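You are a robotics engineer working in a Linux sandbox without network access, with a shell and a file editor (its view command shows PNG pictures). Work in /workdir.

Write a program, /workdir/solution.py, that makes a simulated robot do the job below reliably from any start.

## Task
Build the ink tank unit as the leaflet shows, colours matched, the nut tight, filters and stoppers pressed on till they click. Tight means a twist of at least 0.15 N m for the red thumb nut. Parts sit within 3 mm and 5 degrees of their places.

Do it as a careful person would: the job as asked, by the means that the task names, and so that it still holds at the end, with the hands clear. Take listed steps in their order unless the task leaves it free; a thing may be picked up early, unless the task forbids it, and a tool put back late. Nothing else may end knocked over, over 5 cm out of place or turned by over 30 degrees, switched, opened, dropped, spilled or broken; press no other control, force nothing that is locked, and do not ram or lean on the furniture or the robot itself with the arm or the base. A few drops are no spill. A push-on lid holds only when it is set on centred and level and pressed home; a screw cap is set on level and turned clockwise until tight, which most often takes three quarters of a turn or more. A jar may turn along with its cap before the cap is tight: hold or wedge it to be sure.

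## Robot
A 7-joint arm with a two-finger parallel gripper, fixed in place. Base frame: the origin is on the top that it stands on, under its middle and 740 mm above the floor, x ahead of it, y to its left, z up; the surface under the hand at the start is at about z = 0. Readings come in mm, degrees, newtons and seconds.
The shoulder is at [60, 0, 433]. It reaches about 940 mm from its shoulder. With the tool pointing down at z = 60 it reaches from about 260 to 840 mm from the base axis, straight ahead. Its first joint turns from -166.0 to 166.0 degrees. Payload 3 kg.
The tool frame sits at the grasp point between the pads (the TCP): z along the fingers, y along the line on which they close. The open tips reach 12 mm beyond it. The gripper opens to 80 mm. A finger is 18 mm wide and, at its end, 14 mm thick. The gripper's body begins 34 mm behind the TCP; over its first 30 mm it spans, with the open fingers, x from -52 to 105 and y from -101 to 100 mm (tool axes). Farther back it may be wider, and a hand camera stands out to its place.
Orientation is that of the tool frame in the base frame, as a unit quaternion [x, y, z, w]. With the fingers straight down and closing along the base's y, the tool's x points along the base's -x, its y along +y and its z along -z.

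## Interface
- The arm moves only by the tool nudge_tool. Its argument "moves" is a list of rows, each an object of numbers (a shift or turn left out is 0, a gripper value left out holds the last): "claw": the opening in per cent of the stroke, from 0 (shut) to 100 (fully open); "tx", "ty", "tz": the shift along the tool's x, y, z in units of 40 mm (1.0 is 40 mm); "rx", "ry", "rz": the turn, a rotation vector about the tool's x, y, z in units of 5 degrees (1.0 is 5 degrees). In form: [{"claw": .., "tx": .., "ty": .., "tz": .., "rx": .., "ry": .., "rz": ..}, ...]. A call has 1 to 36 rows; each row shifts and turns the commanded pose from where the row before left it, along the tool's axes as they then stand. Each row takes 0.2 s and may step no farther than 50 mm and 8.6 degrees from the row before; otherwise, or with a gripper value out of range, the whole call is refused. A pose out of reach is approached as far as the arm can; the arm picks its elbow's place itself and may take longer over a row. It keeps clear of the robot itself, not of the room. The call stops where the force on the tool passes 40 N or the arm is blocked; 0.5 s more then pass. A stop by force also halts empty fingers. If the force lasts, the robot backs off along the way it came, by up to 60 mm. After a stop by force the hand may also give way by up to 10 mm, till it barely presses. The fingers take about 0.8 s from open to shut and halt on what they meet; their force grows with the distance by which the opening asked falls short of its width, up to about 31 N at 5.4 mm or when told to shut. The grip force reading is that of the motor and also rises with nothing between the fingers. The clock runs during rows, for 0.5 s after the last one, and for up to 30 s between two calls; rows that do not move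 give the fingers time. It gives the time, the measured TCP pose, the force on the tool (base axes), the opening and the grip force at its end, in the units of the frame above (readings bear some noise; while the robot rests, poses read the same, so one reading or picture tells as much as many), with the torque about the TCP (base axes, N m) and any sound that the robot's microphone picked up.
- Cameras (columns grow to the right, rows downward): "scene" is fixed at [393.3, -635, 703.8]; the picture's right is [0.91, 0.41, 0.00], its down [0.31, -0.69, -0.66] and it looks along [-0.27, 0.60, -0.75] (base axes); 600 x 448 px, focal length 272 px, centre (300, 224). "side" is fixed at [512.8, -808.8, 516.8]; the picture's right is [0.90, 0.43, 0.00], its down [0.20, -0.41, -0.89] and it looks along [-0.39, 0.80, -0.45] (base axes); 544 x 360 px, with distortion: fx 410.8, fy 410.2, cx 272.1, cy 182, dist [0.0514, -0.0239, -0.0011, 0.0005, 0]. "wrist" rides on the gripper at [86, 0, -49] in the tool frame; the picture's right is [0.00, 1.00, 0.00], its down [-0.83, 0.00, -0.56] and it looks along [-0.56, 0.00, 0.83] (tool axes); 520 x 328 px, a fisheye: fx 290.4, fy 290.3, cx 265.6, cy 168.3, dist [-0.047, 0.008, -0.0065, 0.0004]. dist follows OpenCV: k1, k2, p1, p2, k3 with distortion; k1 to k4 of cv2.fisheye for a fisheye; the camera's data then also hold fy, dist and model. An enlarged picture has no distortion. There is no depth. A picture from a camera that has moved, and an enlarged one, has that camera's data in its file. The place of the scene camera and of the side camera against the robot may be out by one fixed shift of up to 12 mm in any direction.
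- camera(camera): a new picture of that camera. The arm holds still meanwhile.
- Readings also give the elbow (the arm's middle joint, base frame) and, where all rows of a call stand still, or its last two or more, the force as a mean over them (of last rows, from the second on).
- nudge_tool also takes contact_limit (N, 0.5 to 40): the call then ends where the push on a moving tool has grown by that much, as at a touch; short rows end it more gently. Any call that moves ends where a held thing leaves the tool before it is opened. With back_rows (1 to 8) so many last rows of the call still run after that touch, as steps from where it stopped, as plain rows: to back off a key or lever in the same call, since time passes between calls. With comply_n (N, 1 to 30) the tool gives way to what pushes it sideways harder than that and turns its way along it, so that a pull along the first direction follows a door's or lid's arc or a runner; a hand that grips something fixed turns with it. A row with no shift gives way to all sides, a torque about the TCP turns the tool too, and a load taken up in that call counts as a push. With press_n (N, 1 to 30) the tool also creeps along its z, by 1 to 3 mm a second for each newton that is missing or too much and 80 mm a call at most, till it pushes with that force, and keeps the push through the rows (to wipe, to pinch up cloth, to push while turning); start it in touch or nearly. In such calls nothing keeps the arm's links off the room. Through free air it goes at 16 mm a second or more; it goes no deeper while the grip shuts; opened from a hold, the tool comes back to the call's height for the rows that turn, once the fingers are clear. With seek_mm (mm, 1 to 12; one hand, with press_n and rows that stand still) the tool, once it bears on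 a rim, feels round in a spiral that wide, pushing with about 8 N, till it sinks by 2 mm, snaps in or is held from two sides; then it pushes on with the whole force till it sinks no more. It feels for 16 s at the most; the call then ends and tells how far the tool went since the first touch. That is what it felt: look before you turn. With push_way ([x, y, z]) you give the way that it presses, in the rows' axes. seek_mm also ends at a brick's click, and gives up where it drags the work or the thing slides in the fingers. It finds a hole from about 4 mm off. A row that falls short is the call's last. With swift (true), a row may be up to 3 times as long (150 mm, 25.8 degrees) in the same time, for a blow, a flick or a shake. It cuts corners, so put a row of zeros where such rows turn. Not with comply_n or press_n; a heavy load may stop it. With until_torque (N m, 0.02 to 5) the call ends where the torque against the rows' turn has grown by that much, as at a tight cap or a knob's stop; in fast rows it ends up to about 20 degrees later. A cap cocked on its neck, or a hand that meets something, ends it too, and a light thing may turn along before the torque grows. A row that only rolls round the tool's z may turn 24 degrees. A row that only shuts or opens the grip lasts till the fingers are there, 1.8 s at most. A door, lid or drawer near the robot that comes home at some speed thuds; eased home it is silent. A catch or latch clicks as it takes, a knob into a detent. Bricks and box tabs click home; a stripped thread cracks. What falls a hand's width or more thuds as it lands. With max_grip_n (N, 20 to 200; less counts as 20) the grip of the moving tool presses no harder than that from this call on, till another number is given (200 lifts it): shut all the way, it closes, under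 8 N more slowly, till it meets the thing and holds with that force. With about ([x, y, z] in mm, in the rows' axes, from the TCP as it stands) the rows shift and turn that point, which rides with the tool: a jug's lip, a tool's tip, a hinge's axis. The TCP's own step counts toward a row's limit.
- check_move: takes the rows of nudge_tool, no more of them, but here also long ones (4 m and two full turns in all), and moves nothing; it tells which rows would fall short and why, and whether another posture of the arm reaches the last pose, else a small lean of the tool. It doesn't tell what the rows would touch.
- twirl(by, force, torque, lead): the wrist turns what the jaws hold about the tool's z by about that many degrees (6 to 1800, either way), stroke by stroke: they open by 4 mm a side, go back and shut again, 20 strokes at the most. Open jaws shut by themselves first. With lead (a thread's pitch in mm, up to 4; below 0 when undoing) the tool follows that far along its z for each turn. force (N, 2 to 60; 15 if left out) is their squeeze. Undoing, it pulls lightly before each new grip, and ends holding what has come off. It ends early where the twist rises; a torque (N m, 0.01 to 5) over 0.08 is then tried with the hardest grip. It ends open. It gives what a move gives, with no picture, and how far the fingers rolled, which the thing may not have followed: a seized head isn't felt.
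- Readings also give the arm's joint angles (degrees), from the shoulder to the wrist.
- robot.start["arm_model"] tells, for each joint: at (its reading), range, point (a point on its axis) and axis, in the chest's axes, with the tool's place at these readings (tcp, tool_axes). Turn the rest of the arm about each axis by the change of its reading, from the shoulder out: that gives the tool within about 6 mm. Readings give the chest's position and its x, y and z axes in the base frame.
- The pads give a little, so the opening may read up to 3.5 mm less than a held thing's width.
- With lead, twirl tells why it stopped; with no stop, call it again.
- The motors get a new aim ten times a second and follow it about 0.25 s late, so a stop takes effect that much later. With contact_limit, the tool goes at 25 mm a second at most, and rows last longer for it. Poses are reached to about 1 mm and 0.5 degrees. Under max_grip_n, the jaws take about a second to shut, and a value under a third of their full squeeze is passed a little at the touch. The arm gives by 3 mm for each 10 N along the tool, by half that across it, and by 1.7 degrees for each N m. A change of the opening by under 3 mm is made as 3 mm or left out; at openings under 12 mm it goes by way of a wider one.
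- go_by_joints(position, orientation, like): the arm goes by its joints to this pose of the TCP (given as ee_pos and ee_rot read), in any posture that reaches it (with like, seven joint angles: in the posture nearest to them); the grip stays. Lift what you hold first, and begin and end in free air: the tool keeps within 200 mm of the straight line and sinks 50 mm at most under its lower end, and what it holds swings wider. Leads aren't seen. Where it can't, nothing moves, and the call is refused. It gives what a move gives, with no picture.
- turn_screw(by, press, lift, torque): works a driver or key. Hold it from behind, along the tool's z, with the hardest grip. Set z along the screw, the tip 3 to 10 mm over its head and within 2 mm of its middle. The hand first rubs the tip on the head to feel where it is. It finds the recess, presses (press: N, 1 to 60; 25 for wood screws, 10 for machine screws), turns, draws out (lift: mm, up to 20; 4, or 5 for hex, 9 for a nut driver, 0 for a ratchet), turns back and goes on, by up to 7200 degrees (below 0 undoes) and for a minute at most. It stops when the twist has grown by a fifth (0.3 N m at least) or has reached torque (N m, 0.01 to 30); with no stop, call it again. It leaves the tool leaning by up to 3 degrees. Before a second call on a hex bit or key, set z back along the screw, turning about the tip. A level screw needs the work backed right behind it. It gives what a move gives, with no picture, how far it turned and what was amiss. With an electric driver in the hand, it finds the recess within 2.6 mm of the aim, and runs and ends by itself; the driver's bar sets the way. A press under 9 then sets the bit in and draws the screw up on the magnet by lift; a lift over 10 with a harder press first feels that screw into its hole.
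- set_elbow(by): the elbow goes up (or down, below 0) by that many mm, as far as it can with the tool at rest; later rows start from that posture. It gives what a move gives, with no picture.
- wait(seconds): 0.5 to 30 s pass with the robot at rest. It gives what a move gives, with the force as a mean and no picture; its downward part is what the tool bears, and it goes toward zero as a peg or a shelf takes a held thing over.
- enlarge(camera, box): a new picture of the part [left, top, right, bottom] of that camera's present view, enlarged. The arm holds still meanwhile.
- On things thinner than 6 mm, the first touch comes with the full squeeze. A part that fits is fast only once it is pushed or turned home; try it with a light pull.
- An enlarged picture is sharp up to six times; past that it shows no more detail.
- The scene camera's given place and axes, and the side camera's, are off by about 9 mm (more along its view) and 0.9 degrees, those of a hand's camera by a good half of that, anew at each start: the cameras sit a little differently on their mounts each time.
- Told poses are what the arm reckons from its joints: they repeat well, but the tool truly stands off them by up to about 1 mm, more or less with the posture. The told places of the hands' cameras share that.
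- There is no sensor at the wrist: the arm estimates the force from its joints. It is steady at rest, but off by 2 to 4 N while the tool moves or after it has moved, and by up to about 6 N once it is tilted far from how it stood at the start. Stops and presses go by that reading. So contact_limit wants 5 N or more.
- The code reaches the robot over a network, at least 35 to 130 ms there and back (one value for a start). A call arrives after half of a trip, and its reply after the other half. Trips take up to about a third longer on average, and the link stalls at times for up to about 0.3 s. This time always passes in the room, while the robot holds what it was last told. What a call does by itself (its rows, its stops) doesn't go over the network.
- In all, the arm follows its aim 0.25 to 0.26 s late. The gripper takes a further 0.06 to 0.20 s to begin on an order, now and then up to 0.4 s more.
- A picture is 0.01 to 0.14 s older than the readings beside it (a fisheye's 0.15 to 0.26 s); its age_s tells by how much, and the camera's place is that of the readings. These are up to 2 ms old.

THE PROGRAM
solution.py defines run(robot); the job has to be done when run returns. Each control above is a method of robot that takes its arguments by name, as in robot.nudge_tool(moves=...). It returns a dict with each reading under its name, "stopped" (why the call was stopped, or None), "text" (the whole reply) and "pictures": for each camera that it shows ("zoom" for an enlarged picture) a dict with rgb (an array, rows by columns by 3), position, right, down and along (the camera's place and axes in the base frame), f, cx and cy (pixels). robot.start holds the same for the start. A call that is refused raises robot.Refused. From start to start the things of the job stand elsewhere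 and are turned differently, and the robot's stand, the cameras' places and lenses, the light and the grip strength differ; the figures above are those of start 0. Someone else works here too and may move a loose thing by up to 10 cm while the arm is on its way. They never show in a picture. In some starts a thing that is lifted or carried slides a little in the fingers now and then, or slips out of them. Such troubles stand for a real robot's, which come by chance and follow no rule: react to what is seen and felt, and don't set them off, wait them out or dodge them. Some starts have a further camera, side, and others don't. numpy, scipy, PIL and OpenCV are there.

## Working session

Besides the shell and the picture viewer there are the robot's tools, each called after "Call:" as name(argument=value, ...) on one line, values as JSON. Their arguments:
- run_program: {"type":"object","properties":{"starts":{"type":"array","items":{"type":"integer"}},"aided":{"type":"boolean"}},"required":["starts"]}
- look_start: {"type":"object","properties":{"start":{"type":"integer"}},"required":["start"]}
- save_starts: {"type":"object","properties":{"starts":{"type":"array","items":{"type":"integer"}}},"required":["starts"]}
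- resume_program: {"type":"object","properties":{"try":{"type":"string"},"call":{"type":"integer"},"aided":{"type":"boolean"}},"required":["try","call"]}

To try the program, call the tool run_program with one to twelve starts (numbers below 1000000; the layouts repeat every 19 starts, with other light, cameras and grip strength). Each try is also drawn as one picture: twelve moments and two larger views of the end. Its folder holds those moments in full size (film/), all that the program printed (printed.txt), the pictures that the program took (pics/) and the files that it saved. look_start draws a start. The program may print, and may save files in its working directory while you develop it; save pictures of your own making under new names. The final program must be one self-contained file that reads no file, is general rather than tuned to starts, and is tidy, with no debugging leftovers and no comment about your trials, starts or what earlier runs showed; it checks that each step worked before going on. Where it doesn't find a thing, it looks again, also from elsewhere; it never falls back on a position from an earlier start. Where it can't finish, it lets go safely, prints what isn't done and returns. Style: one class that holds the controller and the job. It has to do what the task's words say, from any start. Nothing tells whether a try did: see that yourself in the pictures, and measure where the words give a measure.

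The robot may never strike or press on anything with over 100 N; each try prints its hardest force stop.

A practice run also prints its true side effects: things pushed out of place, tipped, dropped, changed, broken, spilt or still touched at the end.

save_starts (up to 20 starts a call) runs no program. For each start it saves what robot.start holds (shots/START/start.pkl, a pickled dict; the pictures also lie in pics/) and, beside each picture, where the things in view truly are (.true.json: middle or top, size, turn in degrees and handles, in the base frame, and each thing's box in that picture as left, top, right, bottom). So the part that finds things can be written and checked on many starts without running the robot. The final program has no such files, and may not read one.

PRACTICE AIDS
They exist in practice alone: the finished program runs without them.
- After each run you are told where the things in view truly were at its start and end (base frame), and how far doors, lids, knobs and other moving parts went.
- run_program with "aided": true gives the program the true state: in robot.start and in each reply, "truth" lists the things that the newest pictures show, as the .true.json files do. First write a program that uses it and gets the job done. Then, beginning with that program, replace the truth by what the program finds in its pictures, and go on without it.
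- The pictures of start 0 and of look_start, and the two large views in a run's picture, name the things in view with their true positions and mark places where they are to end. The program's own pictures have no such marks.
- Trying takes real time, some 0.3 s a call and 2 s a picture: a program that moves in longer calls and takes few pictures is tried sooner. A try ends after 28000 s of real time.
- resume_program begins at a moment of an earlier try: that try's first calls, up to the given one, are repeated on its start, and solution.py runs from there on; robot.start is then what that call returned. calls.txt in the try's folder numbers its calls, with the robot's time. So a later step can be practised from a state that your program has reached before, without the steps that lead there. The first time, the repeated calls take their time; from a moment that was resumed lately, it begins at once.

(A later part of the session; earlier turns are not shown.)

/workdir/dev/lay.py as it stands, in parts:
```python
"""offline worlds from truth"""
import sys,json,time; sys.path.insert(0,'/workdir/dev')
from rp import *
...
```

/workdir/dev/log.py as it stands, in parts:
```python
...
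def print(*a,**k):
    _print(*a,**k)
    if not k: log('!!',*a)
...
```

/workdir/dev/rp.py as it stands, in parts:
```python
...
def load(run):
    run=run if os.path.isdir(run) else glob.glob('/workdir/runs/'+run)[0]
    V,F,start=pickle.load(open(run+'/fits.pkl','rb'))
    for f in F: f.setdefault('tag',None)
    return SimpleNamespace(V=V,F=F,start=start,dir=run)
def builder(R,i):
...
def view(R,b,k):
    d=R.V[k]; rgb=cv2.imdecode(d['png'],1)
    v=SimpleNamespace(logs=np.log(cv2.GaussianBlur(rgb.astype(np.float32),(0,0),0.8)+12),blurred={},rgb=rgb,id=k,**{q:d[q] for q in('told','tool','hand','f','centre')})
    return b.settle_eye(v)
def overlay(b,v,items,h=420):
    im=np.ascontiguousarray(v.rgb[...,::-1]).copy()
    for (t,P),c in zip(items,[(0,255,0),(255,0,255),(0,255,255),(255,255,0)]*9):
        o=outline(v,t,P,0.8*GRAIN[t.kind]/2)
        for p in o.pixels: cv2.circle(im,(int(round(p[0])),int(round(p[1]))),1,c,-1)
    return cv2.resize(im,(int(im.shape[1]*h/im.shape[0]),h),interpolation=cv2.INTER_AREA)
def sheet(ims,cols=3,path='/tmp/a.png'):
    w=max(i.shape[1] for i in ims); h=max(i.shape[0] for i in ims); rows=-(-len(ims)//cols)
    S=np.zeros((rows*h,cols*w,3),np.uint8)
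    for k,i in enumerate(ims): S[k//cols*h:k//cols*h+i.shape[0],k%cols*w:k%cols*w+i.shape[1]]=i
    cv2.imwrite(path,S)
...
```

```bash
cd /workdir && grep -n -A28 "^== cyan stopper" runs/058_start134/log.txt | grep -v -E "tray share|height_on_seat" | cut -c1-330; python3 - <<'EOF'
import sys; sys.path.insert(0,'/workdir/dev')
from rp import *
ims=[]
for run,ids in (('058_start143',(351,357)),('058_start133',(340,346)),('058_start139',(383,385)),('058_start139',(216,374,224))):
    R=load(run)
    for i in ids:
        f=R.F[i]; b=builder(R,i); t=b.things[f['name']]
        for k in f['views'][:2]:
            im=overlay(b,view(R,b,k),[(t,f['pose'])],400); cv2.putText(im,'%s %d %s'%(run[-3:],i,f['name']),(5,18),0,0.6,(255,255,255),2); ims.append(im)
sheet(ims,4)
EOF
```

```text
335:== cyan stopper call 432 t 902 cpu 153
336-  sight217 examine cyan stopper ['0.91/5.5', '0.50/1.1', '0.48/0.9'] [785.5  30.7   7.2] axis [0.4 0.9 0. ]  0.6s
337-  fit218 examine cyan stopper share 0.90 ev 5.3 moved [-0.1 -0.1 -0. ] [ 0. -0.  0.] 
340-  take221 None 0.1s
341-  take222 cost 2.9 w 16 tool z [0.0, 0.0, -1.0] at [786.2  32.4  13.1] part in hand [13.  -0.   4.8] 3.7s
342-  fit223 close_on cyan stopper share 0.86 ev 3.4 moved [ 0.2 -0.5 -0. ] [-0.   0.  -0.1] 
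343-   #448 nudge_tool {'contact_limit': 7.0} [786.5  31.3  13.9] F [0.7 0.5 0. ] gap 23.7   
344-  lower left 0.0
345-   #449 nudge_tool {} [786.6  31.2  14. ] F [ 0.9 -0.1  0.1] gap 14.1   
346-   #456 nudge_tool {'contact_limit': 7.0} [618.6  55.7  13.7] F [-0.4  0.   0.5] gap 14.1  stopped in row 19: the force on the tool changed by as much as was asked 
347-  lower left 1.8
348-  laid
349:== cyan stopper call 458 t 946 cpu 159
350-  sight224 examine cyan stopper ['0.96/6.3', '0.62/2.5', '0.60/2.1'] [614.8  54.    7.4] axis [ 0.8 -0.7 -0. ]  0.6s
351-  fit225 examine cyan stopper share 0.92 ev 5.8 moved [-0.2 -0.1 -0. ] [0. 0. 0.] 
354-  take228 cost 7.0 w 16 tool z [-0.56, 0.48, -0.67] at [622.5  47.1  15.7] part in hand [ 8.9  0.  20.9] 0.3s
355-  fit229 close_on cyan stopper share 0.85 ev 3.5 moved [-0.7 -0.3 -0. ] [-0.  -0.  -0.3] 
356-   #472 nudge_tool {'contact_limit': 7.0} [622.   47.   15.4] F [-1.3 -1.   1.3] gap 23.9   
357-  lower left 0.0
358-   #473 nudge_tool {} [621.9  47.1  15.3] F [-1.7 -0.7  1. ] gap 14.1   
359-  fit230 check_grip cyan stopper share 0.58 ev 1.4 moved [-0.1 -1.5  0.1] [-0.2  0.3  0. ] 
360-  fit231 check_grip cyan stopper share 0.58 ev 1.4 moved [-0.1 -1.5  0.1] [-0.2  0.3  0. ] 
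361-  fit232 check_grip cyan stopper share 0.81 ev 3.2 moved [-0.2 -3.1  0.3] [-8.9  0.4 -0. ] 
362-  fit233 check_grip cyan stopper share 0.81 ev 3.2 moved [-0.2 -3.1  0.3] [-8.9  0.4 -0. ] 
363-  fit234 check_grip cyan stopper share 0.85 ev 3.5 moved [-0.1 -2.8  0.9] [-9.3  0.3  0. ] 
364-  fit235 check_grip cyan stopper share 0.79 ev 3.0 moved [-0.2 -1.2 -0.6] [-1.2  0.4 -0.1] 
365-  fit236 check_grip cyan stopper share 0.86 ev 3.7 moved [-0.1 -4.9  1.4] [-20.7   0.3   0.1] 
366-  fit237 check_grip cyan stopper share 0.73 ev 2.5 moved [-0.2  0.6 -2. ] [ 9.3  0.3 -0.1] 
367-  fit238 check_grip cyan stopper share 0.87 ev 3.7 moved [-0.1 -8.2  1.5] [-37.5   0.2   0.1] 
368-  fit239 check_grip cyan stopper share 0.74 ev 2.5 moved [-0.2  1.5 -4.5] [26.5  0.2 -0.2] 
369-  fit240 check_grip cyan stopper share 0.61 ev 2.0 moved [-1.3 -3.5  0.2] [-8.   1.8 -0.1] 
370-  fit241 check_grip cyan stopper share 0.73 ev 2.6 moved [-2.  -0.7 -0.1] [-1.  12.6 -0.2] 
371-  fit242 check_grip cyan stopper share 0.75 ev 2.7 moved [ 1.5 -0.9 -0.1] [ -0.1 -11.3   0. ] 
372-  fit243 check_grip cyan stopper share 0.60 ev 2.0 moved [ 0.9 -4.1  0.1] [-5.3 -0.5  0.1] 
373-  fit244 sight_unit holder share 0.58 ev 2.4 moved [-0.3  1.5 -0.4] [-0.  -0.   1.2] 
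374-  fit245 sight_unit holder share 0.58 ev 2.4 moved [-0.3  1.5 -0.4] [-0.  -0.   1.2] 
375-  fit246 sight_unit cyan tank share 0.74 ev 3.2 moved [-0. -0. -0.] [ 0.1 -0.2 -0.2] 
376-   #487 nudge_tool {'contact_limit': 7.0} [419.9 208.8 111.8] F [ 0.8 -0.3  1.4] gap 14.7   
377-  lower left 0.0
--
516:== cyan stopper call 665 t 1258 cpu 187
517-   #666 nudge_tool {} [577.4 192.7 141. ] F [-2.2 -0.8 -1.3] gap 0.0   
518-  fit324 sight_unit holder share 0.65 ev 6.6 moved [-0.4 -0.6 -0.8] [ 0.  -0.  -0.2] 
519-  fit325 sight_unit holder share 0.65 ev 6.6 moved [-0.4 -0.6 -0.8] [ 0.  -0.  -0.2] 
520-  fit326 sight_unit cyan tank share 0.84 ev 4.5 moved [-0. -0. -0.] [-0.1  0.  -0. ] 
529-  height 1.4546772283019447
530-   #675 nudge_tool {'contact_limit': 7.0} [417.5 200.7 119.9] F [-0.8 -1.4  1.7] gap 0.0  stopped in row 13: the force on the tool changed by as much as was asked 
531-  lower left 6.1
532-   #676 nudge_tool {'press_n': 30.0} [418.  201.  119.7] F [-9.5 -4.9 30.1] gap 0.0   
533-   #679 nudge_tool {} [417.8 200.9 154.8] F [-0.2  0.6 -1.8] gap 0.0   
534-  fit335 sight_unit holder share 0.65 ev 6.4 moved [ 0.3  0.2 -0.8] [ 0. -0. -0.] 
535-  fit336 sight_unit holder share 0.65 ev 6.4 moved [ 0.3  0.2 -0.8] [ 0. -0. -0.] 
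536-  fit337 sight_unit cyan tank share 0.82 ev 4.2 moved [-0.  0.  0.] [-0.1  0.   0. ] 
```

View /tmp/a.png

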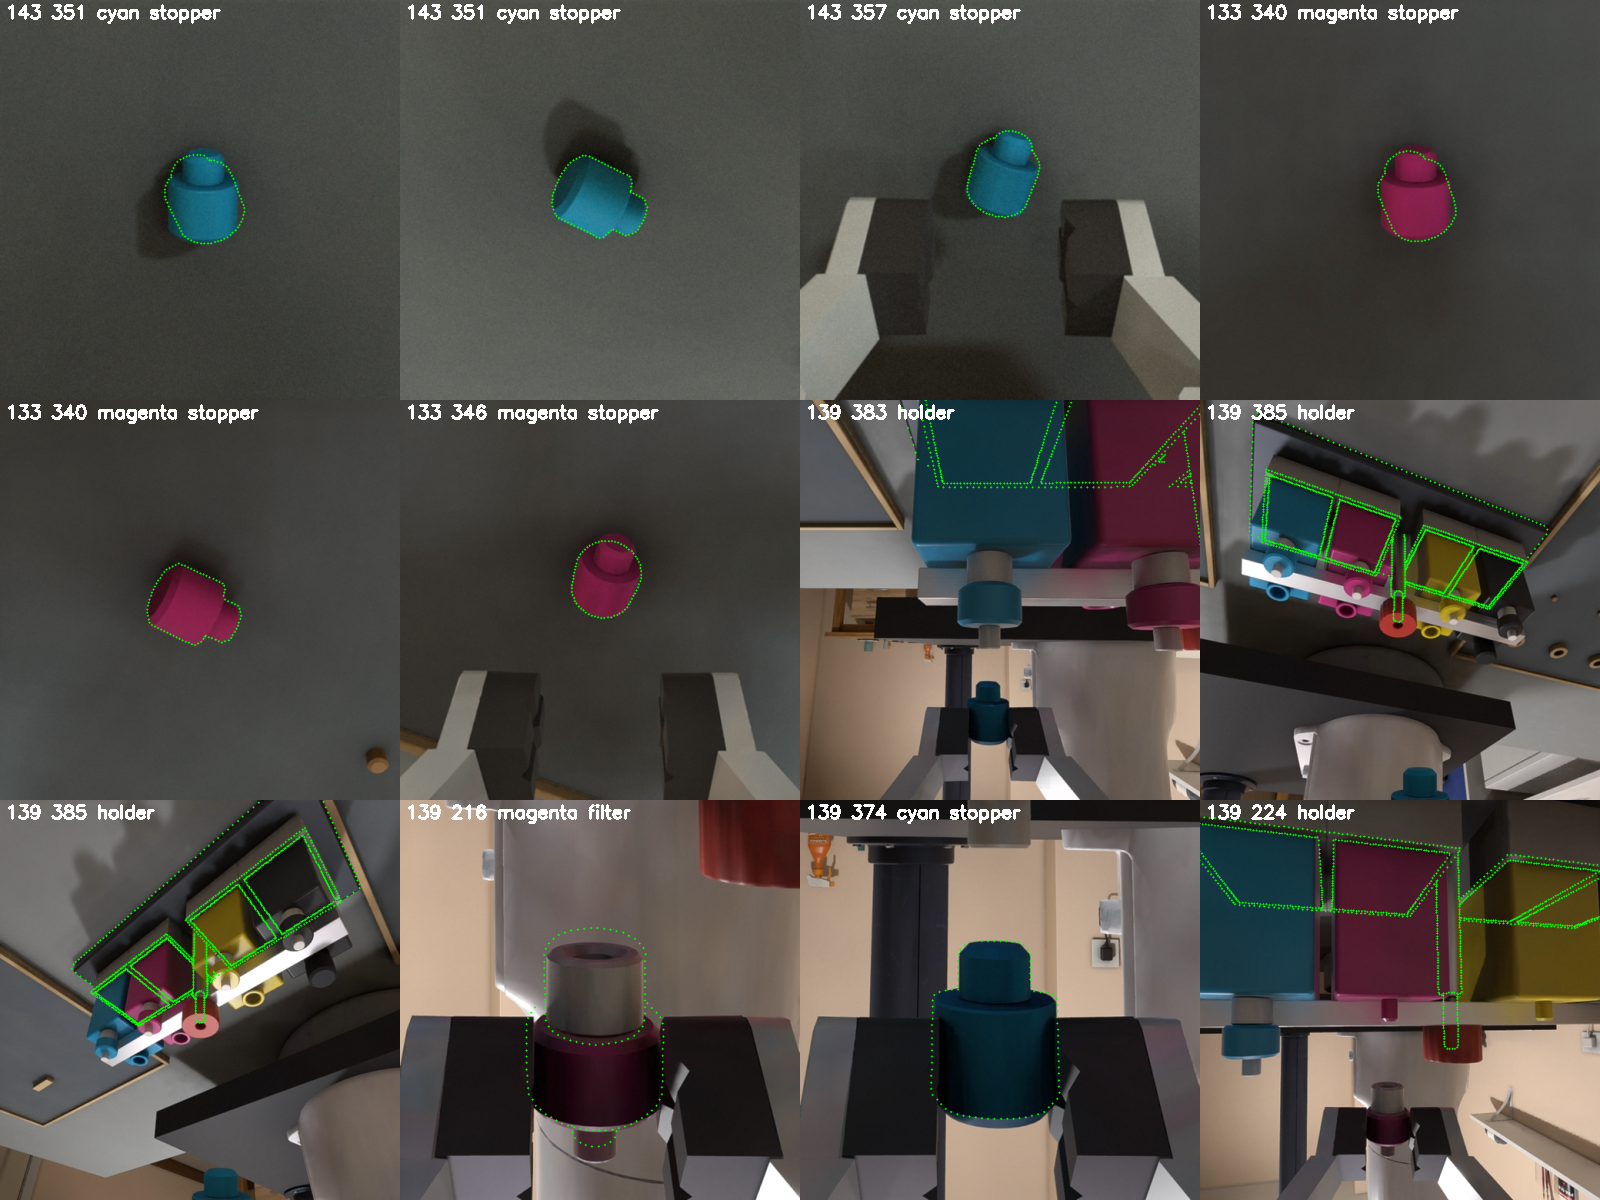

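```bash
cd /workdir && sed -n 376,386p runs/058_start134/log.txt | cut -c1-420; sed -n 536,570p runs/058_start134/log.txt | grep -v height_on | cut -c1-300; cat src/e_sight.py
```

```text
   #487 nudge_tool {'contact_limit': 7.0} [419.9 208.8 111.8] F [ 0.8 -0.3  1.4] gap 14.7   
  lower left 0.0
   #488 nudge_tool {'contact_limit': 7.0} [420.  208.6 109.1] F [0.9 0.  0.8] gap 14.7  stopped in row 7: the force on the tool changed by as much as was asked 
  lower left 2.8
   #489 nudge_tool {'press_n': 28.0, 'seek_mm': 3} [418.7 207.4 108.1] F [ 1.7 -0.2  1.5] gap 14.7  the tool went since the first touch: [-1.2, -1.3, -0.8] | stopped in row 10: it sank and bears again, or is held from two sides 
  set_on done
   #492 nudge_tool {} [418.3 207.  143. ] F [ 1.3 -0.3 -1.4] gap 0.0   
  fit247 sight_unit holder share 0.61 ev 5.6 moved [-0.4 -0.8 -1. ] [ 0.1 -0.1 -0.9] 
  fit248 sight_unit holder share 0.61 ev 5.6 moved [-0.4 -0.8 -1. ] [ 0.1 -0.  -0.9] 
  fit249 sight_unit cyan tank share 0.78 ev 3.8 moved [-0.2  0.3  0. ] [-0.2  0.  -0.1] 
  fit250 height_on_seat cyan stopper share 0.85 ev 3.7 moved [ 0.2 -0.1  1.5] [0.5 0.3 0. ] 
  fit337 sight_unit cyan tank share 0.82 ev 4.2 moved [-0.  0.  0.] [-0.1  0.   0. ] 
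  height 1.4261437143953728
   #686 nudge_tool {'contact_limit': 7.0} [418.8 201.2 119.4] F [-0.3 -0.1  1.1] gap 0.0  stopped in row 13: the force on the tool changed by as much as was asked 
  lower left 5.6
   #687 nudge_tool {'press_n': 30.0} [419.5 201.3 118.3] F [-8.3 -2.5 31. ] gap 0.0  heard: snap 'snap'
  RECOVER
!! The ink tank unit is built.
end t 1294 cpu 189 calls 694

    # ------------------------------------------------------------------ sight

    def misfit(self):
        """The move, in the tool's frame, from where the hand's camera is said to be to where it was found to be."""
        return pose(self.camera[:3, 3] + self.mount[:3], self.mount[3:]) @ pose(-self.camera[:3, 3])

    def settle_eye(self, view):
        """Places a view's camera by what is known of its mount."""
        view.eye = view.tool @ self.misfit() @ np.linalg.inv(view.tool) @ view.told
        return view

    @staticmethod
    def middle(thing, frame=None):
        return carry(thing.pose if frame is None else frame, (0, 0, MIDDLE[thing.kind]))

    def riders(self, thing):
        """The parts that move with a thing: for the holder, all that sit in the unit."""
        return [part for part in self.things.values() if thing is self.holder and part.begun and part is not self.held]

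    def place(self, thing, frame, doubt=None):
        """Notes where a thing is, and how far out that may be."""
        for part in self.riders(thing):
            part.pose = frame @ np.linalg.inv(thing.pose) @ part.pose
        thing.pose, thing.doubt = frame, thing.doubt if doubt is None else doubt

    def members(self, thing, frame, screens):
        """A thing at a pose and the parts that sit fast on it, each with its offset and the boxes that may hide it."""
        group = [(thing, np.eye(4))] + [(part, np.linalg.inv(thing.pose) @ part.pose) for part in self.riders(thing)]
        blocks = {part.name: self.solids(part.kind, frame @ offset, min(part.doubt, 2))
                  for part, offset in group if len(group) > 1}
        return [(part, offset, screens + [block for name in blocks if name != part.name for block in blocks[name]])
                for part, offset in group if part is thing or part.seated]

    def contour(self, view, thing, frame, spacing):
        """A thing's whole outline, with that of the parts on it."""
        if self.riders(thing):
            return self.seen_outline(view, self.members(thing, frame, []), frame, spacing)
        return outline(view, thing, frame, spacing)

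    @staticmethod
    def seen_outline(view, members, frame, spacing, shift=(0, 0)):
        """The part of some joined things' outline that lies in the picture and behind nothing."""
        found = []
        for thing, offset, screens in members:
            contour = outline(view, thing, frame @ offset, spacing)
            contour.pixels = contour.pixels + shift
            seen = in_picture(view, contour.pixels)
            seen[seen] = ~hidden(view.eye[:3, 3], contour.places[seen], screens + view.hand)
            found.append({key: value[seen] for key, value in vars(contour).items()})
        return SimpleNamespace(**{key: np.concatenate([part[key] for part in found]) for key in found[0]})

    def fit(self, thing, guess, views, search, spread=None, axes=None, slop=0.5, mount=None):
        """Fits a thing's outline to the edges in the views, starting up to `search` off.

        `spread` tells how far it may shift and turn from the guess along `axes`, and `slop` how far each picture
        may be off. With `mount`, a mean and an information matrix, the camera's mount is fitted as well.
        Gives the pose, the share of the outline that was found, the evidence for it and the new `mount`.
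        """
        middle, grain = self.middle(thing, guess), GRAIN[thing.kind]
        members = self.members(thing, guess, self.obstacles(thing, *self.riders(thing)))
        axes = pose(middle) if axes is None else axes
        tilt = 20 if thing.kind in TURNED else 0.1 if thing.kind in ("holder", "leaflet") else 1
        spread = (20, 20, 0.5 if thing is self.holder else 4, tilt, tilt, 20) if spread is None else spread
        shown, scales, shifts = [], [], []
        for view in views:
            scale = view.f / np.linalg.norm(middle - view.eye[:3, 3])
            contour = self.seen_outline(view, members, guess, min(8 / scale, 1.2 * grain))
            if len(contour.tones) >= 12:
                steps = np.arange(-(2 * search // grain), 2 * search // grain + 1) * grain / 2
                grid = np.array(list(product(steps, steps)))
                agreement = contrasts(view, contour, grid * scale, max(1.2, grain / 2 * scale))
                shown.append(view)
                scales.append(scale)
                shifts.append(grid[np.argmax(agreement - 0.03 * np.linalg.norm(grid, axis=1) / max(search, 1))])
        state = np.concatenate([np.zeros(6), self.mount, np.ravel(shifts)])
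        mean = np.zeros(len(state))
        prior = np.diag(np.concatenate([spread, np.ones(6), np.full(2 * len(shown), slop)]) ** -2.0)
        mean[6:12], prior[6:12, 6:12] = (self.mount, 1e12 * np.eye(6)) if mount is None else mount
        frame = guess
        for reach in grain * np.array((1.2, 1.0, 0.8, 0.6, 0.45, 0.3, 0.2, 0.2)):
            normal, pull, hits = prior.copy(), prior @ (mean - state), np.zeros(0)
            for index, (view, scale) in enumerate(zip(shown, scales)):
                own = slice(12 + 2 * index, 14 + 2 * index)
                contour = self.seen_outline(view, members, frame, min(6 / scale, 1.2 * grain), state[own] * scale)
                if not len(contour.tones):
                    continue
                misses, strengths = edges(view, contour, max(2.0, reach * scale))
                rays = contour.places - view.eye[:3, 3]
                depths = (rays @ view.eye[:3, 2])[:, None]
                sideways = contour.normals @ view.eye[:3, :2].T
                askew = np.sum(sideways * rays, 1, keepdims=True) / depths
                slopes = view.f / depths * (sideways - askew * view.eye[:3, 2])
                rows = np.zeros((len(rays), len(state)))
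                rows[:, 0:3] = slopes @ axes[:3, :3]
                rows[:, 3:6] = np.radians(np.cross(contour.places - carry(axes, state[:3]), slopes) @ axes[:3, :3])
                rows[:, 6:9] = -slopes @ view.tool[:3, :3]
                rows[:, 9:12] = -np.radians(np.cross(rays, slopes) @ view.tool[:3, :3])
                rows[:, own] = contour.normals * scale
                weights = strengths / (1 + (misses / max(0.6, reach * scale / 3)) ** 2) / (1 + (0.3 * scale) ** 2)
                normal += rows.T @ (rows * weights[:, None])
                pull += rows.T @ (misses * weights)
                hits = np.append(hits, strengths * np.exp(-0.5 * (misses / max(0.8, 0.12 * grain * scale)) ** 2))
            state += np.linalg.solve(normal, pull)
            frame = axes @ pose(state[:3], state[3:6]) @ np.linalg.inv(axes) @ guess
            if mount is not None:
                self.mount = state[6:12].copy()
                shown = [self.settle_eye(view) for view in shown]
        if thing.kind in TURNED:
            frame = pose(self.middle(thing, frame) - middle) @ swung(guess, guess[:3, 2], frame[:3, 2], middle)
        share = hits.sum() / (len(hits) + 4) - 0.02 * np.sum((state[12:] / slop) ** 2) / max(2 * len(shown), 1)
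        return SimpleNamespace(pose=frame, share=share, evidence=(share - 0.4) * np.sqrt(len(hits)), points=len(hits),
                               views=len(shown), mount=(state[6:12], np.linalg.inv(np.linalg.inv(normal)[6:12, 6:12])))

    @staticmethod
    def attitudes(kind, state, floor):
        """The poses in which a thing may rest on a floor, with its middle over the origin.

        Each rest is a turn, the middle's height and the span of headings that look different.
        """
        lying, step, fallen = (0, 90, 0), YAW_STEP.get(kind, 20), state == FALLEN
        if kind == "nut":
            rests = [((0, 0, 0), 7.5, 1)] + [(lying, 12, 180), ((0, 35, 0), 12, 360)] * fallen
        elif kind in TURNED:
            rests = [(lying, 8, 360), ((0, 0, 0), MIDDLE[kind], 1),
                     ((0, 180, 0), TURNED[kind][-1][2] - MIDDLE[kind], 1)]
            rests += [((0, slope, 0), 10, 360) for slope in (55, 130)] * fallen
        elif kind == "tank":
            axes = np.array([(0, 1, 0), (0, -1, 0), (1, 0, 0), (-1, 0, 0)])
            rests = [((0, 0, 0), MIDDLE[kind], 360)]
            rests += [(90 * axis, TANK_HALF[abs(axis[0])], 360) for axis in axes] * fallen
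            if state == LEANING:
                rests = [(slope * axis, 44, 360) for axis in axes for slope in (25, 45, 65, 115, 135, 155)]
        elif kind == "bar":
            rests = [((0, 0, 0), WOOD_TOP - 1, 180)] + [((0, 0, 0), BAR_HALF[2], 180), ((90, 0, 0), 9, 180)] * fallen
        else:
            rests = [((0, 0, 0), MIDDLE[kind] - floor, 360)]
        return [pose((0, 0, height + floor), (0, 0, yaw)) @ pose(turn=turn) @ pose((0, 0, -MIDDLE[kind]))
                for turn, height, span in rests for yaw in range(0, span, step)]

    def guesses(self, thing, view, near, radius, state):
        """Poses on the floor round a place at which the thing's outline agrees with the view, each with how well."""
        grain, screens, found = GRAIN[thing.kind], self.obstacles(thing, *self.riders(thing)) + view.hand, []
        eye, size = view.eye[:3, 3], np.array(view.logs.shape[1::-1])
        attitudes = self.attitudes(thing.kind, state, max(near[2], TRAY_FLOOR / 2))
        anchor, shifted = np.array((0, 0, MIDDLE[thing.kind])), thing is self.holder and thing.pose is not None
        if shifted:
            attitudes, radius = [turn for turn in attitudes if turn[:3, 0] @ thing.pose[:3, 0] > 0.7], min(radius, 130)
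        elif thing.kind in ANCHOR:
            anchor = np.array(ANCHOR[thing.kind])
        height = carry(attitudes[0], anchor)[2]
        scale = view.f / np.linalg.norm(on_plane(view, view.centre, height) - eye)
        pixels = np.array(list(product(*(np.arange(2, end - 2, max(1.5, grain * scale)) for end in size))))
        logs = view.logs[pixels[:, 1].astype(int), pixels[:, 0].astype(int)]
        likely = toned(logs, thing.colour) > 0.15 if thing.colour in HUES else np.abs(chroma(logs)) < 0.3
        if shifted or thing.kind == "tank" and radius < 50:
            likely[:] = True
        if thing.colour not in HUES and thing.kind != "leaflet" and radius >= 50:
            span, sift, least = {"tank": (50, cv2.MORPH_GRADIENT, 0.3),
                                 "bar": (24, cv2.MORPH_TOPHAT, 0.2)}.get(thing.kind, (30, cv2.MORPH_BLACKHAT, 0.1))
            relief = cv2.morphologyEx(toned(view.logs, "white"), sift, np.ones((int(scale * span) | 1,) * 2, np.uint8))
            likely &= relief[pixels[:, 1].astype(int), pixels[:, 0].astype(int)] > least
        spots = on_plane(view, pixels, height)
        likely &= np.linalg.norm(spots[:, :2] - near[:2], axis=1) < radius
        likely[likely] = ~hidden(eye, spots[likely], screens)
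        pixels, spots = pixels[likely], spots[likely]
        cells = np.round((spots[:, :2] - near[:2]) / (60 * grain ** 0.3)) @ (1, 1000)
        for cell in set(cells):
            some, best = cells == cell, []
            for attitude in attitudes:
                placed = carry(attitude, anchor)
                frame = pose(on_plane(view, pixels[some].mean(axis=0), placed[2]) - placed) @ attitude
                contour = self.contour(view, thing, frame, 2 * grain)
                agreement = contrasts(view, contour, pixels[some] - pixels[some].mean(axis=0),
                                      max(1.2, 0.8 * grain * scale))
                top = np.argmax(agreement)
                best.append((agreement[top], pose(on_plane(view, pixels[some][top], placed[2]) - placed) @ attitude))
            found += sorted(best, key=lambda guess: -guess[0])[:12]
        return found

    def polished(self, thing, view, guess):
        """A guess, turned and shifted a little on its floor to where it agrees best with the view."""
        middle, grain = self.middle(thing, guess), GRAIN[thing.kind]
        pixel, depth = project(view, middle)
        step = grain / 2 * view.f / depth
        shifts = step * np.array(list(product(range(-6, 7), repeat=2)))
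        frames = [pose(middle, (0, 0, yaw)) @ pose(-middle) @ guess
                  for yaw in np.linspace(-1, 1, 5) * YAW_STEP.get(thing.kind, 20)]
        agreement = np.array([contrasts(view, self.contour(view, thing, frame, grain), shifts, max(1.2, step))
                              for frame in frames])
        turn, shift = np.unravel_index(agreement.argmax(), agreement.shape)
        return pose(on_plane(view, pixel + shifts[shift], middle[2]) - middle) @ frames[turn]

    def possible(self, thing, frames):
        """Which poses of a thing are on its seat, or keep out of the stand and of the things whose places are sure."""
        if thing.kind not in ENTRY:
            return [True] * len(frames)
        unsure = [other for other in self.things.values() if other.doubt > (1 if other.colour == "black" else 4)]
        middle, half = self.solids(thing.kind, np.eye(4))[-1 if thing.kind == "stopper" else 0]
        boxes = self.obstacles(thing, *unsure, *self.trays * (thing.kind == "tank"))
        gaps = box_gaps(np.reshape(frames, (-1, 1, 4, 4)) @ middle, half[None], boxes, 1.0)
        return [gap > -8 or thing.tries > 0 and self.over_seat(thing, frame) is not None
                for gap, frame in zip(gaps, frames)]

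    def right_way_round(self, tank, frame, views, slop):
        """Of the fits of a tank's four poses with the same outline, the one that best explains its ports and label."""
        middle = pose((0, 0, MIDDLE["tank"]))
        flips = [frame @ middle @ pose(turn=turn) @ np.linalg.inv(middle) for turn in 180 * np.eye(4, 3)]
        return max((self.fit(tank, flip, views, 3, slop=slop) for flip in flips),
                   key=lambda fit: (fit.share - SEEN) * fit.points)

    def sightings(self, thing, views, near, radius, state=LAID_OUT, tries=9, slop=1.0):
        """Fits of a thing that is sought in the views within a radius of a place on a floor, the best first.

        Where a fallen tank fits only poorly, it is also sought leaning.
        """
        guesses = [(*guess, view) for view in views for guess in self.guesses(thing, view, near, radius, state)]
        guesses.sort(key=lambda guess: -guess[0])
        tried, fits, size = [], [], 8 * GRAIN[thing.kind]
        for _, guess, view in compress(guesses, self.possible(thing, [guess[1] for guess in guesses])):
            beside = [other for other in tried
                      if np.linalg.norm(self.middle(thing, guess) - self.middle(thing, other)) < size]
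            alike = [np.linalg.norm(turn_of(np.linalg.inv(guess) @ other)) < 35 for other in beside]
            if len(tried) < tries and not any(alike) and (len(beside) < 3 or radius < 50):
                tried.append(guess)
                fits.append(self.fit(thing, self.polished(thing, view, guess), views, 5 + 2 * slop, slop=slop))
        if self.riders(thing) or state == LEANING and thing.pose is not None:
            fits.append(self.fit(thing, thing.pose, views, 8, slop=slop))
        if fits and thing.kind == "tank":
            for step in (90, 180):
                fits += [self.fit(thing, frame, views, 5, slop=slop) for frame in spun(best_of(fits).pose, step)]
        if state == LEANING or state == FALLEN and thing.kind in ("tank", "bar") and len(views) > 1:
            spread = (15, 15, 15, 1 if thing.kind == "bar" else 10, 10, 10)
            for fit in sorted(fits, key=lambda fit: -fit.evidence)[:4]:
                for _ in range(2):
                    fit = self.fit(thing, fit.pose, views, 5, spread, fit.pose @ pose((0, 0, MIDDLE[thing.kind])), slop)
                fit.evidence -= 1.0
                fits.append(fit)
        if state == LEANING and fits:
            fits = [self.right_way_round(thing, best_of(fits).pose, views, slop)]
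        if state == FALLEN and thing.kind == "tank" and fits and best_of(fits).share < SEEN + 0.2:
            spot = self.middle(thing, best_of(fits).pose)[:2]
            for floor in {0, near[2]}:
                fits += self.sightings(thing, views, np.append(spot, floor), 45, LEANING, 20, slop)
        for view in views:
            view.blurred.clear()
        fits = compress(fits, self.possible(thing, [fit.pose for fit in fits]))
        return sorted((fit for fit in fits if fit.views), key=lambda fit: -fit.evidence)

    def find_trays(self, views):
        """Finds the trays by laying the plan of their rim over a chart of all thin wooden things in the views."""
        corner, chart = self.holder.pose[:2, 3] - 720, np.zeros((480, 480), np.float32)
        spots = np.dstack([*np.meshgrid(*(corner[:, None] + 3 * np.arange(480))), np.full(chart.shape, RIM_TOP)])
        for view in views:
            wood = cv2.morphologyEx(toned(view.logs, "wood"), cv2.MORPH_TOPHAT, np.ones((15, 15), np.uint8))
            wood = cv2.dilate(wood.clip(max=0.06), np.ones((3, 3), np.uint8))
            pixels = project(view, spots)[0].astype(np.float32)
            chart = np.maximum(chart, cv2.remap(wood, pixels, None, cv2.INTER_LINEAR))
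        rim = (np.array(TRAY_HALF) - TRAY_RIM / 2) * ((1, 1), (1, -1), (-1, -1), (-1, 1))
        scores, yaws, places = 0.0, 0, []
        for yaw in range(180):
            loop = (rim @ pose(turn=(0, 0, yaw))[:2, :2].T / 3 + 72).round().astype(np.int32)
            plan = cv2.polylines(np.zeros((145, 145), np.float32), [loop], True, 1)
            match = cv2.matchTemplate(chart, plan, cv2.TM_CCORR)
            scores, yaws = np.maximum(scores, match), np.where(match > scores, yaw, yaws)
        for tray in self.trays:
            row, column = np.unravel_index(scores.argmax(), scores.shape)
            places.append(spun(pose((*spots[row + 72, column + 72, :2], 0), (0, 0, yaws[row, column])), 180))
            scores[max(row - 70, 0):row + 70, max(column - 70, 0):column + 70] = 0
            tray.pose = None
        pairs = [[best_of(self.fit(tray, frame, views, 3, (5, 5, 0.1, 0.02, 0.02, 2), slop=1.0) for frame in frames)
                  for tray, frames in zip(self.trays, order)] for order in (places, places[::-1])]
        for tray, fit in zip(self.trays, max(pairs, key=lambda pair: pair[0].evidence + pair[1].evidence)):
            if fit.share < SEEN:
                raise RuntimeError(f"I don't find the {tray.name}")
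            self.place(tray, raised(fit.pose, -fit.pose[2, 3]), 1.0)
            if tray.home is None or np.linalg.norm((tray.pose - tray.home)[:3, 3]) > TRAY_PLAY + 10:
                tray.home = tray.pose
```

```bash
cd /workdir && sed -n 498,504p runs/058_start134/calls.txt; grep -h -A3 "'press_n': 30" runs/058*/log.txt runs/049*/log.txt | grep "press_n': 30" | cut -c1-130 | head -40; cat > solution.py <<'EOF'
def run(robot):
    def show(tag,r): print(tag,r['ee_pos'],r['force'],r.get('heard'),r['stopped']); return r
    r=show('press',robot.nudge_tool(moves=[{}]*10,press_n=30))
    for k in range(6):
        r=show('step',robot.nudge_tool(moves=[{'tz':0.5/40},{}]))
        if r.get('heard') or r['stopped']: break
    show('up',robot.nudge_tool(moves=[{'tz':-0.25}]*4))
EOF
```

```text
498 1005.6 s wait
499 1005.6 s enlarge
500 1006.6 s nudge_tool
501 1009.6 s nudge_tool
502 1012.2 s nudge_tool
503 1013.5 s nudge_tool
504 1014.5 s nudge_tool
   #502 nudge_tool {'press_n': 30.0} [418.9 201.3 119.8] F [-7.5 -2.4 30.1] gap 0.0   
   #513 nudge_tool {'press_n': 30.0} [420.  201.2 119.7] F [-5.7 -2.6 29.6] gap 0.0   
   #676 nudge_tool {'press_n': 30.0} [418.  201.  119.7] F [-9.5 -4.9 30.1] gap 0.0   
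   #687 nudge_tool {'press_n': 30.0} [419.5 201.3 118.3] F [-8.3 -2.5 31. ] gap 0.0  heard: snap 'snap'
   #462 nudge_tool {'press_n': 30.0} [282.4  18.  122. ] F [-1.3  0.5 28.7] gap 0.0  heard: snap 'snap'
   #437 nudge_tool {'press_n': 30.0} [435.1 283.8 123. ] F [-5.8 -6.2 29.7] gap 0.0  heard: snap 'snap'
   #520 nudge_tool {'press_n': 30.0} [322.2 250.8 120.4] F [-7.4 -2.7 31.5] gap 0.0   
   #531 nudge_tool {'press_n': 30.0} [322.1 251.9 119. ] F [-3.8 -3.  29.5] gap 0.0  heard: snap 'snap'
   #744 nudge_tool {'press_n': 30.0} [440.  157.4 118.1] F [-8.3 -3.1 29.7] gap 0.0  heard: snap 'snap'
   #447 nudge_tool {'press_n': 30.0} [281.2  80.7 121.9] F [-1.1  3.5 28.9] gap 0.0  heard: snap 'snap'
   #579 nudge_tool {'press_n': 30.0} [250.  128.  118.2] F [-3.3  3.  27.6] gap 0.0  heard: snap 'snap'
   #1675 nudge_tool {'press_n': 30.0} [250.6 327.6 118.2] F [-4.6 -6.8 30.2] gap 0.0  heard: snap 'snap'
   #1213 nudge_tool {'press_n': 30.0} [285.7 221.7 121.8] F [-2.8 -1.5 31.8] gap 0.0  heard: snap 'snap'
   #1306 nudge_tool {'press_n': 30.0} [289.4 175.4 121.9] F [-3.1  2.  28.3] gap 0.0  heard: snap 'snap'
   #1454 nudge_tool {'press_n': 30.0} [300.8  66.7 121.8] F [ 1.2  1.3 29.1] gap 0.0  heard: snap 'snap'
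   #1603 nudge_tool {'press_n': 30.0} [252.8 216.6 118. ] F [-2.3  0.2 29. ] gap 0.0  heard: snap 'snap'
   #546 nudge_tool {'press_n': 30.0} [394.6   7.6 121.9] F [-2.  -2.4 29.8] gap 0.0  heard: snap 'snap'
   #868 nudge_tool {'press_n': 30.0} [427.2 -24.9 121.9] F [-3.1  0.2 30.9] gap 0.0  heard: snap 'snap'
   #932 nudge_tool {'press_n': 30.0} [472.9 -70.9 122. ] F [-4.   1.2 31. ] gap 0.0  heard: snap 'snap'
   #1311 nudge_tool {'press_n': 30.0} [447.6 -94.2 118.3] F [-5.4  0.2 29.5] gap 0.0  heard: snap 'snap'
   #406 nudge_tool {'press_n': 30.0} [323.2 284.  121.7] F [-1.  -1.5 28.7] gap 0.0  heard: snap 'snap'
   #571 nudge_tool {'press_n': 30.0} [433.8 283.  121.7] F [-5.5 -0.3 30.5] gap 0.0  heard: snap 'snap'
   #778 nudge_tool {'press_n': 30.0} [322.8 249.8 118.3] F [-1.8 -6.2 27.6] gap 0.0  heard: snap 'snap'
   #1116 nudge_tool {'press_n': 30.0} [479.1 250.8 118. ] F [-4.  -3.9 30.2] gap 0.0  heard: snap 'snap'
   #588 nudge_tool {'press_n': 30.0} [575.8 245.8 121.8] F [-2.2 -2.2 30.4] gap 0.0  heard: snap 'snap'
   #677 nudge_tool {'press_n': 30.0} [544.1 212.6 122.4] F [-3.1 -4.9 29.3] gap 0.0  heard: snap 'snap'
   #871 nudge_tool {'press_n': 30.0} [465.2 134.4 121.8] F [-4.2 -1.5 30.5] gap 0.0  heard: snap 'snap'
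   #1345 nudge_tool {'press_n': 30.0} [519.3 237.1 118.4] F [-6.6 -4.6 27.9] gap 0.0  heard: snap 'snap'
```

Call:
resume_program(try="058_start134", call=501)

```text
start 134: the program ran to its end; ended at 1019 s after 8 calls; force stops 0; side effects: none; picture: runs/059_start134/film.png
truly, at the start (base frame, mm): ink tank holder middle [500.0, 216.0, 53.0], turned 0.0 degrees; cyan ink tank middle [310.0, 219.0, 48.0], turned 0.0 degrees; magenta ink tank middle [287.0, 294.0, 48.0], turned -70.0 degrees; yellow ink tank middle [248.0, 191.0, 48.0], turned -162.0 degrees; black ink tank middle [478.0, 319.0, 42.0], turned 170.0 degrees; clamp bar middle [190.0, 236.0, 19.0], turned 90.0 degrees; cyan stopper middle [785.0, 27.0, 8.0], turned -115.0 degrees; cyan air filter middle [814.0, 286.0, 15.0], turned 82.0 degrees; magenta stopper middle [716.0, -9.0, 8.0], turned 46.0 degrees; magenta air filter middle [799.0, 361.0, 15.0], turned 14.0 degrees; yellow stopper middle [723.0, 197.0, 14.0], turned -159.0 degrees; yellow air filter middle [691.0, 311.0, 15.0], turned -110.0 degrees; black stopper middle [702.0, 38.0, 8.0], turned -112.0 degrees; black air filter middle [833.0, 322.0, 15.0], turned 61.0 degrees; red thumb nut middle [792.0, 222.0, 14.0], turned -178.0 degrees
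truly, at the end (base frame, mm): ink tank holder middle [498.0, 215.0, 53.0], turned 0.0 degrees; cyan ink tank middle [420.0, 215.0, 51.0], turned 0.0 degrees; magenta ink tank middle [466.0, 215.0, 51.0], turned 0.0 degrees; yellow ink tank middle [530.0, 215.0, 51.0], turned -1.0 degrees; black ink tank middle [576.0, 215.0, 51.0], turned -1.0 degrees; clamp bar middle [499.0, 215.0, 90.0], turned 1.0 degrees; cyan stopper middle [419.0, 199.0, 98.0], turned 127.0 degrees; cyan air filter middle [420.0, 231.0, 97.0], turned 103.0 degrees; magenta stopper middle [716.0, -9.0, 8.0], turned 46.0 degrees; magenta air filter middle [466.0, 231.0, 97.0], turned 88.0 degrees; yellow stopper middle [724.0, 196.0, 14.0], turned -66.0 degrees; yellow air filter middle [530.0, 231.0, 97.0], turned 90.0 degrees; black stopper middle [702.0, 38.0, 8.0], turned -112.0 degrees; black air filter middle [576.0, 231.0, 97.0], turned 67.0 degrees; red thumb nut middle [498.0, 215.0, 102.0], turned -101.0 degrees; ink tank tray middle [210.0, 256.0, 7.0], turned 0.0 degrees
press [419.2, 201.2, 119.8] [-7.3, -2.5, 30.3] None None
step [419.2, 201.2, 119.8] [-7.3, -2.3, 30.2] None None
step [419.2, 201.3, 119.8] [-7.3, -2.3, 30.2] None None
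step [419.2, 201.3, 119.7] [-8.0, -3.1, 33.2] None None
step [419.2, 201.4, 119.7] [-8.0, -3.0, 33.1] None None
step [419.2, 201.4, 119.7] [-8.8, -3.6, 36.0] None None
step [419.2, 201.5, 119.7] [-8.7, -3.5, 35.9] None None
up [418.2, 200.3, 146.3] [1.1, -0.5, -1.7] None None
```

```bash
cd /workdir && cat > solution.py <<'EOF'
def run(robot):
    def show(tag,r): print(tag,r['ee_pos'],r['ee_rot'],r['force'],r['ft_torque'],r.get('heard'),r['stopped']); return r
    print(robot.start['ee_pos'],robot.start['ee_rot'])
    r=show('press',robot.nudge_tool(moves=[{}]*10,press_n=30))
    for k in range(3):
        r=show('comply',robot.nudge_tool(moves=[{}]*8,press_n=30,comply_n=2))
        if r.get('heard') or r['stopped']: break
    show('up',robot.nudge_tool(moves=[{'tz':-0.25}]*4))
EOF
```

```text
(no output)
```

Call:
resume_program(try="058_start134", call=501)

```text
start 134: the program ran to its end; ended at 1020 s after 5 calls; force stops 0; side effects: none; picture: runs/060_start134/film.png
truly, at the start (base frame, mm): ink tank holder middle [500.0, 216.0, 53.0], turned 0.0 degrees; cyan ink tank middle [310.0, 219.0, 48.0], turned 0.0 degrees; magenta ink tank middle [287.0, 294.0, 48.0], turned -70.0 degrees; yellow ink tank middle [248.0, 191.0, 48.0], turned -162.0 degrees; black ink tank middle [478.0, 319.0, 42.0], turned 170.0 degrees; clamp bar middle [190.0, 236.0, 19.0], turned 90.0 degrees; cyan stopper middle [785.0, 27.0, 8.0], turned -115.0 degrees; cyan air filter middle [814.0, 286.0, 15.0], turned 82.0 degrees; magenta stopper middle [716.0, -9.0, 8.0], turned 46.0 degrees; magenta air filter middle [799.0, 361.0, 15.0], turned 14.0 degrees; yellow stopper middle [723.0, 197.0, 14.0], turned -159.0 degrees; yellow air filter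 middle [691.0, 311.0, 15.0], turned -110.0 degrees; black stopper middle [702.0, 38.0, 8.0], turned -112.0 degrees; black air filter middle [833.0, 322.0, 15.0], turned 61.0 degrees; red thumb nut middle [792.0, 222.0, 14.0], turned -178.0 degrees
truly, at the end (base frame, mm): ink tank holder middle [498.0, 215.0, 53.0], turned 0.0 degrees; cyan ink tank middle [420.0, 215.0, 51.0], turned 0.0 degrees; magenta ink tank middle [466.0, 215.0, 51.0], turned 0.0 degrees; yellow ink tank middle [530.0, 215.0, 51.0], turned 0.0 degrees; black ink tank middle [576.0, 215.0, 51.0], turned 0.0 degrees; clamp bar middle [499.0, 215.0, 90.0], turned 1.0 degrees; cyan stopper middle [419.0, 199.0, 98.0], turned 130.0 degrees; cyan air filter middle [420.0, 231.0, 97.0], turned 103.0 degrees; magenta stopper middle [716.0, -9.0, 8.0], turned 46.0 degrees; magenta air filter middle [466.0, 231.0, 97.0], turned 88.0 degrees; yellow stopper middle [724.0, 196.0, 14.0], turned -66.0 degrees; yellow air filter middle [530.0, 231.0, 97.0], turned 90.0 degrees; black stopper middle [702.0, 38.0, 8.0], turned -112.0 degrees; black air filter middle [576.0, 231.0, 97.0], turned 67.0 degrees; red thumb nut middle [498.0, 215.0, 102.0], turned -101.0 degrees; ink tank tray middle [210.0, 256.0, 7.0], turned 0.0 degrees
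[418.8, 201.0, 120.0] [-0.609, 0.793, 0.003, 0.0]
press [419.2, 201.2, 119.8] [-0.609, 0.793, 0.002, 0.001] [-7.3, -2.5, 30.3] [0.2, 0.0, -0.15] None None
comply [419.0, 201.1, 119.7] [-0.609, 0.793, 0.001, 0.005] [0.9, 0.6, 26.9] [0.22, -0.11, -0.15] None None
comply [419.0, 201.0, 119.7] [-0.609, 0.793, 0.005, 0.008] [1.0, 0.4, 29.4] [0.18, -0.09, -0.17] None None
comply [419.0, 201.0, 119.7] [-0.609, 0.793, 0.005, 0.008] [1.0, 0.4, 29.3] [0.19, -0.09, -0.17] None None
up [414.6, 198.8, 147.4] [-0.609, 0.793, 0.005, 0.001] [1.0, -0.4, -1.4] [0.19, 0.11, -0.09] None None
```

```bash
cd /workdir && cat > solution.py <<'EOF'
def run(robot):
    def show(tag,r): print(tag,r['ee_pos'],r['ee_rot'],r['force'],r['ft_torque'],r.get('heard'),r['stopped']); return r
    r=show('press',robot.nudge_tool(moves=[{}]*10,press_n=30))
    for key,v in (('rx',1),('rx',-1),('ry',1),('ry',-1),('rz',2),('rz',-2)):
        r=show(key+str(v),robot.nudge_tool(moves=[{key:v*0.2}]*3+[{}]*2,press_n=30,about=[0,0,11.8]))
        if r.get('heard') or r['stopped']: break
        r=show('back',robot.nudge_tool(moves=[{key:-v*0.2}]*3+[{}]*2,press_n=30,about=[0,0,11.8]))
        if r.get('heard') or r['stopped']: break
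    show('up',robot.nudge_tool(moves=[{'tz':-0.25}]*4))
EOF
```

```text
(no output)
```

Call:
resume_program(try="058_start134", call=501)

```text
start 134: the program ran to its end; ended at 1032 s after 14 calls; force stops 0; side effects: none; picture: runs/061_start134/film.png
truly, at the start (base frame, mm): ink tank holder middle [500.0, 216.0, 53.0], turned 0.0 degrees; cyan ink tank middle [310.0, 219.0, 48.0], turned 0.0 degrees; magenta ink tank middle [287.0, 294.0, 48.0], turned -70.0 degrees; yellow ink tank middle [248.0, 191.0, 48.0], turned -162.0 degrees; black ink tank middle [478.0, 319.0, 42.0], turned 170.0 degrees; clamp bar middle [190.0, 236.0, 19.0], turned 90.0 degrees; cyan stopper middle [785.0, 27.0, 8.0], turned -115.0 degrees; cyan air filter middle [814.0, 286.0, 15.0], turned 82.0 degrees; magenta stopper middle [716.0, -9.0, 8.0], turned 46.0 degrees; magenta air filter middle [799.0, 361.0, 15.0], turned 14.0 degrees; yellow stopper middle [723.0, 197.0, 14.0], turned -159.0 degrees; yellow air filter middle [691.0, 311.0, 15.0], turned -110.0 degrees; black stopper middle [702.0, 38.0, 8.0], turned -112.0 degrees; black air filter middle [833.0, 322.0, 15.0], turned 61.0 degrees; red thumb nut middle [792.0, 222.0, 14.0], turned -178.0 degrees
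truly, at the end (base frame, mm): ink tank holder middle [498.0, 215.0, 53.0], turned 0.0 degrees; cyan ink tank middle [420.0, 216.0, 51.0], turned 0.0 degrees; magenta ink tank middle [466.0, 215.0, 51.0], turned 0.0 degrees; yellow ink tank middle [530.0, 215.0, 51.0], turned -1.0 degrees; black ink tank middle [576.0, 215.0, 51.0], turned -1.0 degrees; clamp bar middle [499.0, 215.0, 90.0], turned 1.0 degrees; cyan stopper middle [420.0, 199.0, 98.0], turned 125.0 degrees; cyan air filter middle [420.0, 232.0, 97.0], turned 103.0 degrees; magenta stopper middle [716.0, -9.0, 8.0], turned 46.0 degrees; magenta air filter middle [466.0, 231.0, 97.0], turned 88.0 degrees; yellow stopper middle [724.0, 196.0, 14.0], turned -66.0 degrees; yellow air filter middle [530.0, 231.0, 97.0], turned 90.0 degrees; black stopper middle [702.0, 38.0, 8.0], turned -112.0 degrees; black air filter middle [576.0, 231.0, 97.0], turned 67.0 degrees; red thumb nut middle [498.0, 215.0, 102.0], turned -101.0 degrees; ink tank tray middle [210.0, 256.0, 7.0], turned 0.0 degrees
press [419.2, 201.2, 119.8] [-0.609, 0.793, 0.002, 0.001] [-7.3, -2.5, 30.3] [0.2, 0.0, -0.15] None None
rx1 [418.5, 201.4, 119.8] [-0.609, 0.793, -0.019, 0.014] [-6.4, -2.7, 30.6] [0.01, 0.28, -0.09] None None
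back [419.1, 201.3, 119.8] [-0.61, 0.793, 0.002, 0.004] [-7.0, -3.8, 30.2] [0.19, 0.18, 0.08] None None
rx-1 [420.5, 201.6, 119.9] [-0.607, 0.794, 0.023, -0.016] [-6.8, -2.4, 30.2] [0.13, 0.23, 0.1] None None
back [419.0, 201.7, 119.9] [-0.609, 0.793, 0.002, 0.001] [-6.8, -3.8, 29.2] [0.12, 0.2, -0.09] None None
ry1 [419.2, 202.6, 119.9] [-0.609, 0.793, -0.014, -0.017] [-5.7, -4.8, 29.9] [0.09, 0.34, -0.02] None None
back [418.9, 201.8, 119.8] [-0.609, 0.793, 0.002, 0.001] [-6.3, -3.6, 29.5] [0.21, 0.13, 0.04] None None
ry-1 [419.0, 201.1, 119.8] [-0.61, 0.792, 0.015, 0.021] [-4.5, -2.7, 29.2] [0.19, 0.33, -0.01] None None
back [418.9, 201.9, 119.7] [-0.609, 0.793, 0.001, 0.001] [-7.7, -2.6, 29.3] [0.22, 0.2, 0.06] None None
rz2 [418.8, 202.0, 119.7] [-0.568, 0.823, 0.004, 0.002] [-8.8, -2.2, 28.8] [0.11, 0.29, 0.1] None None
back [419.5, 201.9, 119.9] [-0.606, 0.795, 0.003, -0.001] [-5.5, -2.0, 28.7] [0.0, 0.08, -0.1] None None
rz-2 [420.0, 202.0, 119.9] [-0.647, 0.763, 0.001, 0.003] [-4.1, -3.9, 28.6] [0.37, 0.11, -0.13] None None
back [419.6, 202.1, 119.9] [-0.609, 0.793, 0.0, 0.002] [-6.2, -1.0, 29.7] [0.44, 0.15, 0.13] None None
up [417.9, 200.7, 148.0] [-0.608, 0.794, 0.002, -0.002] [-1.2, -0.3, -2.3] [0.16, -0.03, -0.13] None None
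```

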